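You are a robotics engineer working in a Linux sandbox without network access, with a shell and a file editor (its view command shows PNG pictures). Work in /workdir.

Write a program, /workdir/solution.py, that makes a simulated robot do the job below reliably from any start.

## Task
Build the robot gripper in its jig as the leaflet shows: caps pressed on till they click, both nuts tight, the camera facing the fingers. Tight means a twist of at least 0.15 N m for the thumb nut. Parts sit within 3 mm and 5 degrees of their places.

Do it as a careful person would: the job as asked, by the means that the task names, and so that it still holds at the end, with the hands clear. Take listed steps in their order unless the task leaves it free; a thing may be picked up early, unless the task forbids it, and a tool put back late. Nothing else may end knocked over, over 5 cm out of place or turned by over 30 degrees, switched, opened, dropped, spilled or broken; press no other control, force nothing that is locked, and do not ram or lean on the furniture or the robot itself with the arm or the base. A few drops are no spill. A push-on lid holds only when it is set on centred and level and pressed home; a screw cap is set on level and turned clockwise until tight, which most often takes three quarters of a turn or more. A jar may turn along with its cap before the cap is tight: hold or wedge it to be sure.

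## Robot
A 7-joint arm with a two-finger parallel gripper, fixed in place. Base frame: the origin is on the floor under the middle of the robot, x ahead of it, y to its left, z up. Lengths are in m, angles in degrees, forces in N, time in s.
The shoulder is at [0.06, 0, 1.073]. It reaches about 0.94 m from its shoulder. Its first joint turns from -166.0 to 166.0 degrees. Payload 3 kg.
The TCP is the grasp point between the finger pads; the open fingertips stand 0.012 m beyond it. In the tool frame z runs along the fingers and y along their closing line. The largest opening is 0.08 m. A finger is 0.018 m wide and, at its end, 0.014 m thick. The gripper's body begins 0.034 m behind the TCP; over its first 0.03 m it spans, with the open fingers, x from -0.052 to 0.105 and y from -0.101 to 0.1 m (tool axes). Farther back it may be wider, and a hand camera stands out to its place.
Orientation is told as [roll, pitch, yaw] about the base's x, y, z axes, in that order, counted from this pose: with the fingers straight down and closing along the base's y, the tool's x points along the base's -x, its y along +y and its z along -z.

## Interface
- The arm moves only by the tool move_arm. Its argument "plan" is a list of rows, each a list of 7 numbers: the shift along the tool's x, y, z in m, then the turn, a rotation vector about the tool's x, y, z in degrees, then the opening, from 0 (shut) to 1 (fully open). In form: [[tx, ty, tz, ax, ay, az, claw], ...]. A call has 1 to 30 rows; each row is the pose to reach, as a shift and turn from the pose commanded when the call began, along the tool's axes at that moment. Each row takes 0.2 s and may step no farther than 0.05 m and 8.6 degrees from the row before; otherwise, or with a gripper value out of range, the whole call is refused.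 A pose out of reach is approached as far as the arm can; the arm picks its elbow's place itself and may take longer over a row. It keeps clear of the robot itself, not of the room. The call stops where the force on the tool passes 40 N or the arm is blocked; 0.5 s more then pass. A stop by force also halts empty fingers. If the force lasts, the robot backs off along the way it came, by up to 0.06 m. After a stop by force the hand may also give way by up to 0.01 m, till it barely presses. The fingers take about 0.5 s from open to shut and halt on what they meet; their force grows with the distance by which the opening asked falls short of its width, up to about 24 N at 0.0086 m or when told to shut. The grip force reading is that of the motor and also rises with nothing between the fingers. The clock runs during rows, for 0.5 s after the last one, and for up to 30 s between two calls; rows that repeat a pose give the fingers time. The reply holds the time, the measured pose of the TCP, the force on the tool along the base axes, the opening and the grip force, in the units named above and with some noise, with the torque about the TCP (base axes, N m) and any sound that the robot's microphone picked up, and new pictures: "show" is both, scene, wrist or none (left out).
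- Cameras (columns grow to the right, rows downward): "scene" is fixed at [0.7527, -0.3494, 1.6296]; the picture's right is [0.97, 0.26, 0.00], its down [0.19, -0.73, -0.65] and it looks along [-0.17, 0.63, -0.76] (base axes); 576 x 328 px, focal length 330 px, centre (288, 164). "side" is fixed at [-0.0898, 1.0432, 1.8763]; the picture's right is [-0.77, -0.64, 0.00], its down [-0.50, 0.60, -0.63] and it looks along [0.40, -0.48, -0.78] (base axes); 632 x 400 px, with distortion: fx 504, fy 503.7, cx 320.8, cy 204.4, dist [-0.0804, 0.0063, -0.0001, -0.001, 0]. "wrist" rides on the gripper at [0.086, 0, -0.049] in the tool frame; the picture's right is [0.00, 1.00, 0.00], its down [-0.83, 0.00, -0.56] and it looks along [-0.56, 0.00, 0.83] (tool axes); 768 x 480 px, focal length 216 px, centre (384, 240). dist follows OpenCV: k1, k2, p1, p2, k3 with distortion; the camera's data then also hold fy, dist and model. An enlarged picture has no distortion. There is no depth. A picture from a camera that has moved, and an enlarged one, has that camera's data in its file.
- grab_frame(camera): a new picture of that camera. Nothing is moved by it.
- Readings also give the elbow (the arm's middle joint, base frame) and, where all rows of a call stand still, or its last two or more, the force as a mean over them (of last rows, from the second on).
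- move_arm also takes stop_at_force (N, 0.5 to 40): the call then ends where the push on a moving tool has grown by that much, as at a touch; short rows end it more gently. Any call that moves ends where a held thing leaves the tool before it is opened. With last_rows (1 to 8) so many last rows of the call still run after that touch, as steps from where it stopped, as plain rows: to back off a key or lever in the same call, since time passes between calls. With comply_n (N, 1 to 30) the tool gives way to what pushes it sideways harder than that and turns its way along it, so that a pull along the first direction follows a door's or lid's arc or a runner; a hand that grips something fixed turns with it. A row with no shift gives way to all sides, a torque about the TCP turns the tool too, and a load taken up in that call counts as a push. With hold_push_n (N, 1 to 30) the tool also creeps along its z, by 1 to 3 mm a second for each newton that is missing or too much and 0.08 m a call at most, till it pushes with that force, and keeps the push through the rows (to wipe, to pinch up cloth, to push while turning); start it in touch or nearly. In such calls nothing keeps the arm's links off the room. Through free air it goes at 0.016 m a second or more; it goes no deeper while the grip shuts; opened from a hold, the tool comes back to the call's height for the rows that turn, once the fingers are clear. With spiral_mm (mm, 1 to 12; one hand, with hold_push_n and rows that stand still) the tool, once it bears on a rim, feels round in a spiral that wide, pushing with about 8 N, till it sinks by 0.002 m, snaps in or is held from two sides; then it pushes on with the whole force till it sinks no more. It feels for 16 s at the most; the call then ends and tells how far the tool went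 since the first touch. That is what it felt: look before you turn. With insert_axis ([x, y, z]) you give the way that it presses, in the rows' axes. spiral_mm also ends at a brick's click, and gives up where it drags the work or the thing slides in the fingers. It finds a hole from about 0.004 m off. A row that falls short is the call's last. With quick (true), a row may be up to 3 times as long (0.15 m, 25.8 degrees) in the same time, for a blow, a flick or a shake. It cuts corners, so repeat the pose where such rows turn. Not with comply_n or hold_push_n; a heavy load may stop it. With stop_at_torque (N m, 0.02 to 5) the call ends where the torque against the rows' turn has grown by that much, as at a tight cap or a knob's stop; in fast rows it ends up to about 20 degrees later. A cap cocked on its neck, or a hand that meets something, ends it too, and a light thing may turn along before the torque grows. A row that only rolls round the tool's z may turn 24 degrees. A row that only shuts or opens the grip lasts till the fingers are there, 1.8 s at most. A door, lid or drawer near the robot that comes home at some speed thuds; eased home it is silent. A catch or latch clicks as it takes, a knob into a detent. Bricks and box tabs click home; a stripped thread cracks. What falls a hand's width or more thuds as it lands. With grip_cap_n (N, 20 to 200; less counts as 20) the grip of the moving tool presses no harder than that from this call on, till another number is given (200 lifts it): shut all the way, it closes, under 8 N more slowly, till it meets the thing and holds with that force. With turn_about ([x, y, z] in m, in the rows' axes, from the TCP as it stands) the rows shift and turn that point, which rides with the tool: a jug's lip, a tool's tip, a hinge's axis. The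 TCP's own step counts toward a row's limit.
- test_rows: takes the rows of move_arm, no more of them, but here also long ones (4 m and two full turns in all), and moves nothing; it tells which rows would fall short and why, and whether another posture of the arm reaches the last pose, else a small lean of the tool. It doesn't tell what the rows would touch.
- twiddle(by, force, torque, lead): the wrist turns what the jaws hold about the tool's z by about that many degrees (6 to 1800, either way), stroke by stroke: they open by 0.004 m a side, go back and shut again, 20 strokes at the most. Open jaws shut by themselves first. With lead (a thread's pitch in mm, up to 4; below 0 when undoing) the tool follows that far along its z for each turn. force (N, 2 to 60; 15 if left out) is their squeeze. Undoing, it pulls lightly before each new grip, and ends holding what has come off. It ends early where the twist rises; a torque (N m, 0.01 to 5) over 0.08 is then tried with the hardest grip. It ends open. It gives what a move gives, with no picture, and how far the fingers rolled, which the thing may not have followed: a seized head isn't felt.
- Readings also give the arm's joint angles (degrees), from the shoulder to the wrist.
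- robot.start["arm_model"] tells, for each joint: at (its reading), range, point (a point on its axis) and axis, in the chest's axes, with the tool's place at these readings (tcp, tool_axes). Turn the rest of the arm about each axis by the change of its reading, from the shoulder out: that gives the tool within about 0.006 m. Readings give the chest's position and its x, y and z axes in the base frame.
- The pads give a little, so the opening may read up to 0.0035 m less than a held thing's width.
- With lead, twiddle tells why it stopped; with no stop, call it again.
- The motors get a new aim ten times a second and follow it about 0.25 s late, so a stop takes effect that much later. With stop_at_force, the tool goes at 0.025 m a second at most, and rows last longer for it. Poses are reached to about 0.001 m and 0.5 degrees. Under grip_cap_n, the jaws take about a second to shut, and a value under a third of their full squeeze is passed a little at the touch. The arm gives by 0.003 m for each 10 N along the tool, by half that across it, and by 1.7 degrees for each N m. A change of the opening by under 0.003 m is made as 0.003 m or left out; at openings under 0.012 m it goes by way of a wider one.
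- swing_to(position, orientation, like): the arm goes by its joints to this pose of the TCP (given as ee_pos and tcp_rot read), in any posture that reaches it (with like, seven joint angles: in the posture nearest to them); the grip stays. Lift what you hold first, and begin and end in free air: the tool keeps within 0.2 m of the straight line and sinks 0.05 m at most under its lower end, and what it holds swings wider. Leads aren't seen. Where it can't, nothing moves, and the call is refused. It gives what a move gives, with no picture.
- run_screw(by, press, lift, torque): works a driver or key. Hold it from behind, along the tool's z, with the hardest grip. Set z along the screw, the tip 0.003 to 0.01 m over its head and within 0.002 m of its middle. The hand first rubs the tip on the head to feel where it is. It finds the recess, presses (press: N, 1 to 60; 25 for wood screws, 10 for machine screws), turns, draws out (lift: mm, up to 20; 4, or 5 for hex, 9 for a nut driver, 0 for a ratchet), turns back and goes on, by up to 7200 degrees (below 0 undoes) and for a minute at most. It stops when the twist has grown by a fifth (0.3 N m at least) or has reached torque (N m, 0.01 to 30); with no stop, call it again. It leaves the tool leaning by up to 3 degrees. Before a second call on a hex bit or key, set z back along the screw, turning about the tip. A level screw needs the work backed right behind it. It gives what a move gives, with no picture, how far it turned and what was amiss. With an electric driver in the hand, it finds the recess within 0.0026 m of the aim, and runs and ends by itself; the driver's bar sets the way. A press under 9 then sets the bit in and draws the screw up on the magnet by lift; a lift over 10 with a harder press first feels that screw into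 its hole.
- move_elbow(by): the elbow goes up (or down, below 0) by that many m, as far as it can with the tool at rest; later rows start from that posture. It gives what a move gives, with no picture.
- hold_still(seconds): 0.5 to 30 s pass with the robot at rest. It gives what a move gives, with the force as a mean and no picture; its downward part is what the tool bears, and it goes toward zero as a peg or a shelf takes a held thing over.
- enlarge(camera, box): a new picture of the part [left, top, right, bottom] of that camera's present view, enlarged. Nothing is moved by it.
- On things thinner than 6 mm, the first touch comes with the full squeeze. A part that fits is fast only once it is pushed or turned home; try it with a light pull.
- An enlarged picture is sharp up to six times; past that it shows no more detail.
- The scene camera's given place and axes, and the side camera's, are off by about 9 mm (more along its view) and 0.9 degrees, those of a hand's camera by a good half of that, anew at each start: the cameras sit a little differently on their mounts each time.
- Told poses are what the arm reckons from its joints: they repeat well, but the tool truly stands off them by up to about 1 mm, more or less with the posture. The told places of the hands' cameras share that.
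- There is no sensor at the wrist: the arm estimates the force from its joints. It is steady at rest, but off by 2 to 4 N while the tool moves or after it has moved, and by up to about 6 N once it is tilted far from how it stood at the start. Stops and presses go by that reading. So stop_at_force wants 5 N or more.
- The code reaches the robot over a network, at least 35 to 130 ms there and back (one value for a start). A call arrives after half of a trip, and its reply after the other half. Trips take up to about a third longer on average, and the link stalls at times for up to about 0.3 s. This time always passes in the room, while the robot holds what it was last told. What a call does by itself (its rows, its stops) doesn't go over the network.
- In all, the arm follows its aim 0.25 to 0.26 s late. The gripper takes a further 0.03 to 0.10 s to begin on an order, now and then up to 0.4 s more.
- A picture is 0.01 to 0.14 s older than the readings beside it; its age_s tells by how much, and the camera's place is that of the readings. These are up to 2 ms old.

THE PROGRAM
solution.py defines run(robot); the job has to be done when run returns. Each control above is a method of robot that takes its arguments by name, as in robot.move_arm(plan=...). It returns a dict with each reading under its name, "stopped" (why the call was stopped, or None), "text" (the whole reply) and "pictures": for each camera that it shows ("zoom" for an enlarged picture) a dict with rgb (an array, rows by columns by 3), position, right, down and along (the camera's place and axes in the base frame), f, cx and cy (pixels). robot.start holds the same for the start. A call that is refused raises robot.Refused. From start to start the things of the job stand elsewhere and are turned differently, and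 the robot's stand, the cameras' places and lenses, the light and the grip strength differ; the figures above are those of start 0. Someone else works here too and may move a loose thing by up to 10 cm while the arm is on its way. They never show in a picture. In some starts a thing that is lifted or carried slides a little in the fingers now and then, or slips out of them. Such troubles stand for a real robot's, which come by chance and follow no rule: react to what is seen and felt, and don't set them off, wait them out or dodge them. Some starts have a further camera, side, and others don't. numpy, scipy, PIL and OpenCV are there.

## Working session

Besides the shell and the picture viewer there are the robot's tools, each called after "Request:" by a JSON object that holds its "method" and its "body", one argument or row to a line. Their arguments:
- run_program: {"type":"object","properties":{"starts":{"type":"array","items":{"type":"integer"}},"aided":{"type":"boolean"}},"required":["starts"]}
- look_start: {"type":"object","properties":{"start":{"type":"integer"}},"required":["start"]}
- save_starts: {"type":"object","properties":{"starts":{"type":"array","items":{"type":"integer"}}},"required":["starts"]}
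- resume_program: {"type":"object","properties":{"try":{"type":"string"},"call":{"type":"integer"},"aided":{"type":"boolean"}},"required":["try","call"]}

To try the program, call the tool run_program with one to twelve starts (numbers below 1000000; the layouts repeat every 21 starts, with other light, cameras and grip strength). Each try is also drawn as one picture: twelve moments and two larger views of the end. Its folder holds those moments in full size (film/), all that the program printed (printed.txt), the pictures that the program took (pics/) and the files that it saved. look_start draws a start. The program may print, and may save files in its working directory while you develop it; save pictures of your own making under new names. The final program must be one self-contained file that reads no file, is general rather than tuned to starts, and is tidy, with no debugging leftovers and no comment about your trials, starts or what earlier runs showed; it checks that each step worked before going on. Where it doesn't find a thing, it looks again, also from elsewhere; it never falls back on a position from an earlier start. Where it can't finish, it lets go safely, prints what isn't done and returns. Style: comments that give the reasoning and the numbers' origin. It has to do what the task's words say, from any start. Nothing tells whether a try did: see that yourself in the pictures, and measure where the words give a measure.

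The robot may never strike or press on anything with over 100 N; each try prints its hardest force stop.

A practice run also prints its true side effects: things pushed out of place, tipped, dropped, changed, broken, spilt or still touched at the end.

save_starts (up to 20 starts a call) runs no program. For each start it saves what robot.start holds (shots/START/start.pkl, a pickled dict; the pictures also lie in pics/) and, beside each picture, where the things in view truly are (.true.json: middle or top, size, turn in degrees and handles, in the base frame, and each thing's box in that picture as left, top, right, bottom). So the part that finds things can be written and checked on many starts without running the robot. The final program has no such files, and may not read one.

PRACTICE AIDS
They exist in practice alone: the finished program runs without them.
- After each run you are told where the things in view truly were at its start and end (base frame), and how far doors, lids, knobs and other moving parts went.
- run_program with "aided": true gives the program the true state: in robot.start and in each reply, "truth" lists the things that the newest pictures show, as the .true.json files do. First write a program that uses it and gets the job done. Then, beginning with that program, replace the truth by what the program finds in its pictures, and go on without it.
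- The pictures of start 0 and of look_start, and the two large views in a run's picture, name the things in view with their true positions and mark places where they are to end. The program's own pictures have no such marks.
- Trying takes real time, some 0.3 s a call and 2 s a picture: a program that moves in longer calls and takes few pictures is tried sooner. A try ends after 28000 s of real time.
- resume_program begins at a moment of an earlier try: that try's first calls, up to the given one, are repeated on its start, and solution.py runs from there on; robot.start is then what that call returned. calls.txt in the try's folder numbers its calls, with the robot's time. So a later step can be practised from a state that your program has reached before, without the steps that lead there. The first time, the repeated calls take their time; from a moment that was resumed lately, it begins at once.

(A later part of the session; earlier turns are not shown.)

```bash
cd /workdir; cat src/57_kinds.py src/60_plan.py; cat probes/scan.py; cat dev.py
```

```text
# ---------------------------------------------------------------- the parts and the leaflet's steps

# A hold: where the fingertips go in the part's axes, the way the jaws close (None: any way, the place is round),
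# the width between them, and how much worse it is than the part's best hold.
Hold = collections.namedtuple("Hold", "x y z closing width cost")


class Kind:
    """A sort of part: its shape, the colour to find it by, the turn after which it looks the same, and its holds."""

    def __init__(self, name, shape, colour, period, holds):
        self.name, self.shape, self.colour, self.period = name, shape, colour, period
        self.holds = [Hold(*hold) for hold in holds]
        plan = paint((300, 300), lambda points: points[:, :2] + 150, (0, 0, 1e4), shape, np.eye(4))
        rows, columns = np.nonzero((np.array(["", *shape.colours]) == colour)[plan])
        height = np.mean([c[2] for c, shade in zip(shape.centres, shape.colours) if shade == colour])
        self.middle = np.array([columns.mean() - 150, rows.mean() - 150, height])     # of what has that colour
        self.height = shape.corners[:, 2].max()


def link_kind(name, colour, tooth_angles=()):
    return Kind(name, link_shape(colour, tooth_angles), colour, 360, [(0, 0, 11.2, None, 14, 0), (36, 0, 1.8, 90, 14, 1)])


def finger_kind(colour, side):
    holds = [(5, 21, 1.8, -13.2, 16, 0), (14.6, 50, 1.8, -22.5, 16, 0.5), (21.3, SLOT[1], 6, 0, 15.8, 3),
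             (21.3, SLOT[1], 6, 90, 33.7, 3)]
    return Kind(colour + " finger", finger_shape(colour, side), colour, 360,
                [(side * x, y, z, side * closing, width, cost) for x, y, z, closing, width, cost in holds])


FRAME = Kind("frame", frame_shape(), "black", 360,       # by its block, or across two of its pins
             [(0, -55, 17, 0, 31.2, 0), (0, 0, 26, 0, 42, 1), (14, 17, 26, 103.2, 41, 3), (-14, 17, 26, 76.8, 41, 3)])
SERVO = Kind("servo", servo_shape(), "black", 360,       # a stud stands beside its seat, so the first hold is offset
             [(0, -7.5, 30.5, 0, 39.6, 0), (0, 0, 30.5, 0, 39.6, 0), (0, 0, 30, 90, 19.7, 0)])
PINION = Kind("pinion", pinion_shape(), "yellow", 90, [(0, 0, 11.2, None, 16, 0)])
ORANGE_LINK = link_kind("orange gear link", "orange", range(50, 311, 20))
BLUE_LINK = link_kind("blue gear link", "blue", range(40, 321, 20))
GUIDE = link_kind("guide link", "green")
ORANGE_FINGER, BLUE_FINGER = finger_kind("orange", -1), finger_kind("blue", 1)
CAP = Kind("cap", cap_shape(), "black", 0, [(0, 0, 2.2, None, 16, 0)])
PAD = Kind("pad", pad_shape(), "red", 360, [(-5.6, 0, 11.5, 0, 16.2, 0), (-9.9, 0, 7, 90, 31.4, 1)])
COVER = Kind("cover", cover_shape(), "black", 360, [(0, 17, 8.2, 0, 25.6, 0), (0, 17, 8.2, 90, 17.7, 0.5)])
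NUT = Kind("nut", nut_shape(), "yellow", 0, [(0, 0, 4.5, None, 21.6, 0)])
CAMERA = Kind("camera", camera_shape(), "teal", 360, [(0, 0, 19, 0, 29.9, 0), (0, 2.9, 19, 90, 23.8, 1.5)])


class Step:
    """One part's place in the jig's axes.

    entry: how far above its seat it may first touch something. hosts: two of its points, each with the step whose
    part carries it (None: the jig). slide: how far above its seat it may be let go, being guided by then.
    """

    def __init__(self, name, kind, seat, entry, hosts, slide=0.0):
        self.name, self.kind, self.seat, self.entry, self.hosts, self.slide = name, kind, seat, entry, hosts, slide


def on(host):
    return [((0, 0, 0), host), ((20, 0, 0), host)]


def leaflet():
    """The steps in the leaflet's order. Its last step has the nuts and the camera: the nuts need the room first."""
    frame = Step("frame", FRAME, pose(z=31.4), 9.4, on(None), 3)
    servo = Step("servo", SERVO, frame.seat @ pose(8, -30, -18.5), 26.5, on(frame), 8)
    pinion = Step("pinion", PINION, servo.seat @ pose(10, 0, 39.3), 10.8, on(servo), 2)
    gears, guides, fingers, caps, pads = [], [], [], [], []
    for side, word, gear_kind, finger_kind_ in ((1, "right", ORANGE_LINK, ORANGE_FINGER), (-1, "left", BLUE_LINK, BLUE_FINGER)):
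        gear, guide = (Step(f"{word} {name} link", kind, pose(side * x, y, 52.8, 90 - side * (90 - LINK_ANGLE)), 27.6,
                            [((0, 0, 0), frame), ((LINK, 0, 0), None)], 3)
                       for name, kind, (x, y) in (("gear", gear_kind, GEAR_PIVOT), ("guide", GUIDE, GUIDE_PIVOT)))
        finger = Step(f"{word} finger", finger_kind_, pose(*apply(gear.seat, (LINK, 0, 9.75))), 17.3,
                      [((0, 0, 0), gear), ((-8 * side, 34, 0), guide)], 3)
        gears, guides, fingers = gears + [gear], guides + [guide], fingers + [finger]
        caps += [Step(f"cap of the {link.name}", CAP, link.seat @ pose(LINK, 0, 20), 7, on(link)) for link in (gear, guide)]
        pads += [Step(f"{word} pad", PAD, finger.seat @ pose(-side * SLOT[0], SLOT[1], 2.8, 90 - 90 * side), 14.1,
                      on(finger), 5)]
    cover = Step("cover", COVER, frame.seat @ pose(z=42), 17, on(frame), 2)
    nuts = [Step(f"{word} nut", NUT, cover.seat @ pose(side * STUD[0], STUD[1], 5.9), 11.1, on(frame))
            for side, word in ((1, "right"), (-1, "left"))]
    camera = Step("camera", CAMERA, cover.seat @ pose(0, 17, 8), 11.9, on(cover))
    return [frame, servo, pinion, *gears, *guides, *fingers, *caps, *pads, cover, *nuts, camera]


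STEPS = leaflet()


# ---------------------------------------------------------------- planning holds and ways

class Relief:
    """The height of whatever stands on the bench, in cells of half a millimetre."""

    def __init__(self, jig, things):
        self.to_cells = np.diag([2.0, 2, 1, 1]) @ pose(*(100 - BENCH.min(0))) @ inv(jig)
        self.heights = np.zeros((2 * (np.ptp(BENCH, axis=0) + 200)).astype(int)[::-1], np.float32)
        solids = [apply(self.to_cells @ T, solid) for shape, T in things for solid in shape.solids]
        for solid in sorted(solids, key=lambda solid: solid[:, 2].max()):
            outline = cv2.convexHull((16 * solid[:, :2]).astype(np.int32))
            cv2.fillConvexPoly(self.heights, outline, float(solid[:, 2].max()), shift=4)

    def rise(self, T, points):
        """How far these points, at pose T, have to be raised to be clear of everything (below 0: they are)."""
        cells = apply(self.to_cells @ T, points)
        u, v = np.clip(np.rint(cells[:, :2]).astype(int), 0, np.array(self.heights.shape[::-1]) - 1).T
        return float((self.heights[v, u] - cells[:, 2]).max())


def skin(x0, x1, y0, y1, z, spacing, filled=True):
    """Points on a level rectangle, or only on its rim."""
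    axes = [np.linspace(a, b, math.ceil((b - a) / spacing) + 1) for a, b in ((x0, x1), (y0, y1))]
    grid = np.stack(np.meshgrid(*axes), -1).reshape(-1, 2)
    return level(grid if filled else grid[np.isin(grid[:, 0], (x0, x1)) | np.isin(grid[:, 1], (y0, y1))], z)


@functools.lru_cache(maxsize=256)
def hand_points(opening, margin):
    """Points on the hand in the tool's axes, grown sideways by margin and downward by a little.

    Felt against the jig's posts, a finger is 14.7 mm thick over its last 15 mm and then swells by 0.57 mm a mm.
    """
    points = []
    for height in (0, 3, 7, 11, 15, 18, 21, 24, 27, 30, 34, 38):
        half, thick = 8.8 + 0.04 * height + margin, 14.7 + 0.57 * max(height - 15, 0) + margin
        finger = skin(-half, half, opening / 2, opening / 2 + thick, TIP + 0.7 - height, 2.5, height == 0)
        points += [finger, finger * (1, -1, 1)]
    m = 2 + margin
    points += [skin(-22 - m, 22 + m, -102 - m, 102 + m, -32, 3.3), skin(-33 - m, 33 + m, -104 - m, 104 + m, -43, 4, False),
               skin(-52 - m, -20, -22 - m, 22 + m, -38, 4), skin(20, 68, -16 - m, 16 + m, -46, 4),
               skin(66 - m, 105 + m, -16 - m, 16 + m, -31, 4)]                 # body, cable box, camera's arm, camera
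    points += [skin(-55 - m, 105 + m, -104 - m, 104 + m, -75, 12, False)]
    points += [level(ring(0, 0, 65 + m), z) for z in (-110, -150, -200)]       # wrist
    return np.concatenate(points)


def in_reach(T):
    """The arm's links span 0.719 m to the wrist, which is 0.207 m behind the TCP and 0.088 m to the side."""
    flange = T[:3, 3] - 207 * T[:3, 2] - SHOULDER
    along = flange @ T[:3, 2]
    span = math.hypot(along, math.sqrt(flange @ flange - along ** 2) - 88)
    return span < 709 and -98 < unpack(T)[5] < 188       # the last joint ends at about -105 and 195 degrees


# A grasp: the hold, the tool's pose in the part's axes, its pitch, the opening that it comes and goes with, its cost.
Grasp = collections.namedtuple("Grasp", "hold tool pitch opening cost")


def grasps(kind, pitches=(0,)):
    """All ways of putting the tool on a part's holds, best first."""
    out = []
    for hold in kind.holds:
        for closing in range(0, 360, 10) if hold.closing is None else (hold.closing, hold.closing + 180):
            for pitch in pitches:
                # A pitched fingertip meets the part with its low corner, so that corner goes near the hold.
                corner = -np.clip(pitch / 5, -3, 3)
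                z = hold.z + (8.8 - abs(corner)) * abs(math.sin(math.radians(pitch)))
                for aside in (0, -3, 3):
                    T = tool_pose(hold.x, hold.y, z, closing - 90, pitch) @ pose(aside - corner, 0, -TIP)
                    out.append(Grasp(hold, T, pitch, 0, hold.cost + abs(pitch) / 8 + 0.7 * abs(aside)))
    return sorted(out, key=lambda grasp: grasp.cost)


# The gap between each finger and the part, the room kept round the fingers, and the cost of having no more.
ROOMS = ((5.0, 5.0, 0.0), (4.0, 2.5, 0.6), (3.0, 1.5, 1.4), (2.2, 0.9, 3.0))


def roomiest(relief, T, width, slide=0.0):
    """(cost, opening, rise) of the roomiest way to stand at T with open jaws, raised by `slide` at most; or None."""
    options = []
    for gap, margin, cost in ROOMS:
        rise = max(relief.rise(T, hand_points(width + 2 * gap, margin)), 0.0)
        if rise <= slide:
            options.append((cost + 0.5 * rise, width + 2 * gap, rise))
        if rise == 0:
            break
    return min(options, default=None)


def turns(kind):
    """The turns about its own axis that leave a part looking the same."""
    return [pose(yaw=yaw) for yaw in range(0, 360, kind.period or 10)]


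def seatings(relief, step, seat):
    """For each upright grasp that suits the seat: (cost, the part's pose there, opening, rise)."""
    found, tried = {}, {}
    for k, grasp in enumerate(grasps(step.kind)):
        for turn in turns(step.kind):
            T = seat @ turn @ grasp.tool
            key = grasp.hold, tuple(np.rint(T[:2].ravel() * 20))
            if key not in tried:
                tried[key] = in_reach(T) and roomiest(relief, T, grasp.hold.width, step.slide)
            if tried[key]:
                cost = tried[key][0] + abs(unpack(T)[5] - 30) / 150
                if cost < found.get(k, (np.inf,))[0]:
                    found[k] = (cost, seat @ turn, *tried[key][1:])
    return found


def best_grasp(relief, T, options):
    """The best of these grasps for a part at pose T, with its opening and whole cost; None if none has room."""
    best = None
    for grasp in sorted(options, key=lambda grasp: grasp.cost):
        if best and grasp.cost >= best.cost:
            break
        room = in_reach(T @ grasp.tool) and roomiest(relief, T @ grasp.tool, grasp.hold.width)
        if room:
            cost = grasp.cost + room[0] + abs(unpack(T @ grasp.tool)[5] - 30) / 150
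            if not best or cost < best.cost:
                best = grasp._replace(opening=room[1], cost=cost)
    return best


def way(relief, start, end, points):
    """Poses from start to end: straight up, across as low as is safe for these points of the tool, straight down."""
    path = [start] + between(start, end, 12, 3.7)
    along = np.r_[0, np.cumsum([max(np.linalg.norm(b[:2, 3] - a[:2, 3]), 6) for a, b in zip(path, path[1:])])]
    need = np.array([T[2, 3] + max(relief.rise(T, points) + 10, 0) for T in path])
    z = (need - np.maximum(np.abs(along[:, None] - along) - 25, 0)).max(1)       # rises early, at 45 degrees
    z = np.minimum(np.maximum.accumulate(z), np.maximum.accumulate(z[::-1])[::-1])
    across = [shifted(T, z=height - T[2, 3]) for T, height in zip(path, z)]
    up, down = between(start, across[0], 25), between(across[-1], end, 25)
    # The arm follows a quarter of a second late; a repeated pose keeps it from cutting a corner.
    return up + across[:1] * 2 + across[2::2] + across[-1:] * 3 + down + [end] * 2


def run(robot):
    import pickle
    arm=Arm(robot); out={'start':robot.start,'mount':arm.told_mount,'after':[]}
    def rec(name,pts=None):
        p=arm.look(pts); out.setdefault(name,[]).append((arm.last_look['pictures']['zoom'],arm.T,arm.width))
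        if name=='cal':
            T=arm.T; arm.note(robot.hold_still(seconds=0.5)); out['after'].append((T,arm.T))
        return p
    def go(T): arm.follow(between(arm.T,T)+[T,T])
    table=735.0
    scene=told_pose(robot.start['pictures']['scene'])
    aim=scene[:3,3]+scene[:3,2]*(table-scene[2,3])/scene[2,2]
    az=azimuth(aim); r=np.linalg.norm(aim[:2]-SHOULDER[:2])
    go(shifted(arm.T,z=max(0,table+300-arm.T[2,3])))
    go(tool_pose(*(SHOULDER[:2]+heading(az)*(r-20)),table+300,az,8))
    p=rec('lookout')
    J=find_jig(p,table)
    if J is None:
        print('no jig'); pickle.dump(out,open('data.pkl','wb')); return
    J=pose(*J[:2,3],table,yaw_of(J)); out['jig']=J
    az=azimuth(J[:3,3]); c=apply(J,[0,20,0])
    for yaw in (-80,5,90,170):
        go(tool_pose(*(c[:2]+heading(az+yaw)*10),table+135,az+yaw))
        rec('cal',apply(J,JIG.corners))
        if yaw==5:
            arm.grip(30); rec('jaws',apply(arm.T,box(-12,12,-32,32,-10,14))); arm.grip(80)
    go(shifted(arm.T,z=100))
    for x in (-420,-140,140,420):
        yaw=yaw_of(J)+90
        p=apply(J,[x,35,0])[:2]; d=p-SHOULDER[:2]; p=SHOULDER[:2]+d*min(1,690/np.linalg.norm(d))
        go(tool_pose(*p,table+340,yaw,8))
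        for y0,y1 in ((-205,70),(-10,265)):
            rec('scan',apply(J,box(x-190,x+190,y0,y1,0,1)))
    go(tool_pose(*apply(J,[200,0,0])[:2],table+330,yaw_of(J)+90,-25))
    rec('boards')
    go(tool_pose(*apply(J,[-200,0,0])[:2],table+330,yaw_of(J)+90,-25))
    rec('boards')
    pickle.dump(out,open('data.pkl','wb'))
import sys,pickle,glob,json,time
import numpy as np
np.set_printoptions(suppress=True,linewidth=200,precision=2)
def load(*names):
    g={}
    src=''
    for n in names: src+=open(glob.glob(f'/workdir/src/{n}*.py')[0]).read()
    exec(compile(src,'src','exec'),g); return g
def overlay(g,pic,items,blockers=(),crop=None,gam=0.55,zoom=1):
    import cv2
    im=(255*(pic.rgb[...,::-1]/255.)**gam).astype(np.uint8).copy()
    if zoom!=1: im=cv2.resize(im,None,fx=zoom,fy=zoom,interpolation=cv2.INTER_CUBIC)
    inv=g['inv']; C=inv(pic.camera)
    for k,(shape,T) in enumerate(items):
        bl=[(s,C@U) for s,U in list(blockers)+[it for j,it in enumerate(items) if j!=k]]
        e=g['Edges'](pic,shape,C@T,bl,most=3000)
        for (u,v),o in zip(e.uv,e.outline):
            u,v=int(round((u+.5)*zoom-.5)),int(round((v+.5)*zoom-.5))
            if 0<=u<im.shape[1] and 0<=v<im.shape[0]: im[v,u]=(0,0,255) if o else (255,0,255)
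    return im
```

```bash
cd /workdir; cat t8.py; cat t10.py; cat truth.py; cat mont.py; ls runs pics shots | head -80
```

```text
from dev import *
from mont import mont
from truth import truth
g=load('00','10','20','30','40','50','55','57'); globals().update(g)
cal=pickle.load(open('cal.pkl','rb')); ims=[]
print([(k.name,k.area,k.middle) for k in set(KIT)])
for run,(M,J) in list(cal.items())[1:]:
    D=pickle.load(open(run,'rb')); i=int(run.split('start')[1].split('/')[0])
    P=lambda n:[Picture(d,T,M,w) for d,T,w in D[n]]
    known=[(JIG,J)]; t=time.time()
    for (shape,xy,swing),p in zip(FIXTURES,[P('boards')[0],P('boards')[0],P('boards')[1],P('scan')[0]]):
        T=find_fixture(p,shape,J@pose(*xy),swing,[(jaws_shape(80),p.tool)])
        print('  fix',None if T is None else np.r_[(inv(J)@T)[:2,3],yaw_of(inv(J)@T)],end='')
        if T is not None: known.append((shape,T))
    print(' t %.1f'%(time.time()-t)); t=time.time()
    found=[]
    for p in P('scan'): found+=find_parts(p,J,known,list(dict.fromkeys(KIT)))
    found.sort(key=lambda f:-f[0]); need=list(KIT); got=[]; rej=[]
    for s,k,T in found:
        c=apply(T,k.middle)
        clash=[(k2,T2,s2) for s2,k2,T2 in got if np.linalg.norm(c[:2]-apply(T2,k2.middle)[:2])<12 or k2.shape.contains(apply(inv(T2),c[None]),2)[0]]
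        if clash:
            k2,T2,s2=clash[0]
            if s>0.75*s2 and (k2 is not k or abs(wrap(yaw_of(T)-yaw_of(T2),k.period or 1))>8) : rej.append('%s~%s %.2f/%.2f'%(k.name,k2.name,s,s2))
            continue
        if k in need: need.remove(k); got.append((s,k,T))
        elif s>0.3: rej.append('extra %s %.2f'%(k.name,s))
    print(i,'t %.1f'%(time.time()-t),'missing',[k.name for k in need],rej)
    tr=truth(i); o=''
    for s,k,T in got:
        c=apply(T,(k.shape.corners.min(0)+k.shape.corners.max(0))/2)
        b=min(tr,key=lambda t:np.linalg.norm(1000*np.array(t['centre'])-c)); d=np.linalg.norm(1000*np.array(b['centre'])[:2]-c[:2])
        o+=' %s %.2f'%(k.name[:8],s)+(' (%.0f,%.0f)'%(d,wrap(yaw_of(T)-b['yaw'],k.period or 1)) if d<12 else ' (-)')
    print(o)
from dev import *
from truth import truth
t=time.time(); g=load('00','10','20','30','40','50','55','57','60'); globals().update(g); print('load',time.time()-t, len(hand_points(20,2)))
J=pose(547.5,349.6,735,-45)
things=[(JIG,J)]
for st in STEPS:
    things.append((st.kind.shape,J@st.seat))
    t=time.time(); R=Relief(J,things); t1=time.time()-t
    S=seatings(R,st,J@st.seat); G=grasps(st.kind)
    rows=sorted((G[k].cost+v[0],k,v) for k,v in S.items()); out=[];seen=set()
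    for c,k,v in rows:
        T=inv(J)@v[1]@G[k].tool; key=(st.kind.holds.index(G[k].hold),round(yaw_of(T@DOWN)+90)%180)
        if key in seen: continue
        seen.add(key); out.append('h%d/%d c%.1f g%.1f r%.1f'%(*key,c,(v[2]-G[k].hold.width)/2,v[3]))
    print(st.name,'t %.2f %.2f'%(t1,time.time()-t),len(S),'/',len(G),'|',' | '.join(out[:9]))
import json,glob
def truth(i):
    th={}
    for f in sorted(glob.glob(f'/workdir/shots/{i}/pics/*.true.json')):
        for t in json.load(open(f))['things']: th[(t['name'],tuple(t['centre']))]=t
    return list(th.values())
import sys, cv2, numpy as np
def mont(files, out, cols=3, w=None, labels=True):
    ims=[cv2.imread(f) if isinstance(f,str) else f for f in files]
    if w: ims=[cv2.resize(i,(w,int(i.shape[0]*w/i.shape[1])),interpolation=cv2.INTER_AREA if i.shape[1]>w else cv2.INTER_CUBIC) for i in ims]
    H=max(i.shape[0] for i in ims); W=max(i.shape[1] for i in ims)
    rows=(len(ims)+cols-1)//cols
    M=np.zeros((rows*H,cols*W,3),np.uint8)
    for k,i in enumerate(ims):
        r,c=divmod(k,cols); M[r*H:r*H+i.shape[0],c*W:c*W+i.shape[1]]=i
        if labels:
            t=files[k].split('/')[-1] if isinstance(files[k],str) else str(k)
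            cv2.putText(M,t,(c*W+3,r*H+14),0,0.45,(0,255,255),1)
    cv2.imwrite(out,M)
if __name__=='__main__':
    mont(sys.argv[4:],sys.argv[1],int(sys.argv[2]),int(sys.argv[3]) or None)
pics:

runs:
002_start1
003_start0
004_start0
005_start0
006_start0
007_start0
008_start0
009_start1
009_start10
009_start12
009_start17
009_start3
009_start4
009_start8
009_start9
010_start0

shots:
0
1
10
11
12
13
14
15
16
17
18
19
2
3
4
5
6
7
8
9
```

View /workdir/start0/pics/000_scene.png

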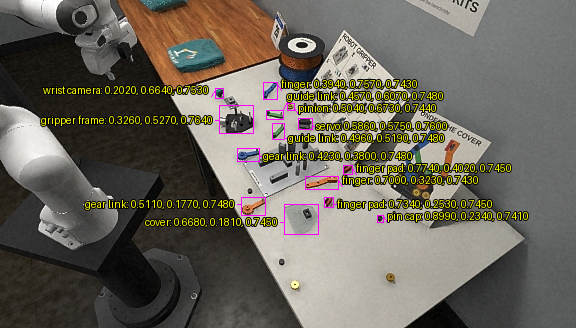

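```bash
cd /workdir; ls -t v | head -60; ls runs/002_start1 runs/002_start1/pics | head -50; ls runs/003_start0/pics | head -60
```

```text
a.png
b.png
c.png
runs/002_start1:
pics

runs/002_start1/pics:
000_scene.json
000_scene.png
000_side.json
000_side.png
000_wrist.json
000_wrist.png
000_scene.json
000_scene.png
000_side.json
000_side.png
000_wrist.json
000_wrist.png
002_wrist.json
002_wrist.png
004_zoom.json
004_zoom.png
005_zoom.json
005_zoom.png
006_zoom.json
006_zoom.png
007_zoom.json
007_zoom.png
008_zoom.json
008_zoom.png
009_zoom.json
009_zoom.png
010_zoom.json
010_zoom.png
011_zoom.json
011_zoom.png
012_zoom.json
012_zoom.png
013_wrist.json
013_wrist.png
014_zoom.json
014_zoom.png
```

```bash
cd /workdir; python mont.py v/a.png 3 600 runs/003_start0/pics/00[4-9]_zoom.png runs/003_start0/pics/01[0-2]_zoom.png
```

```text
(no output)
```

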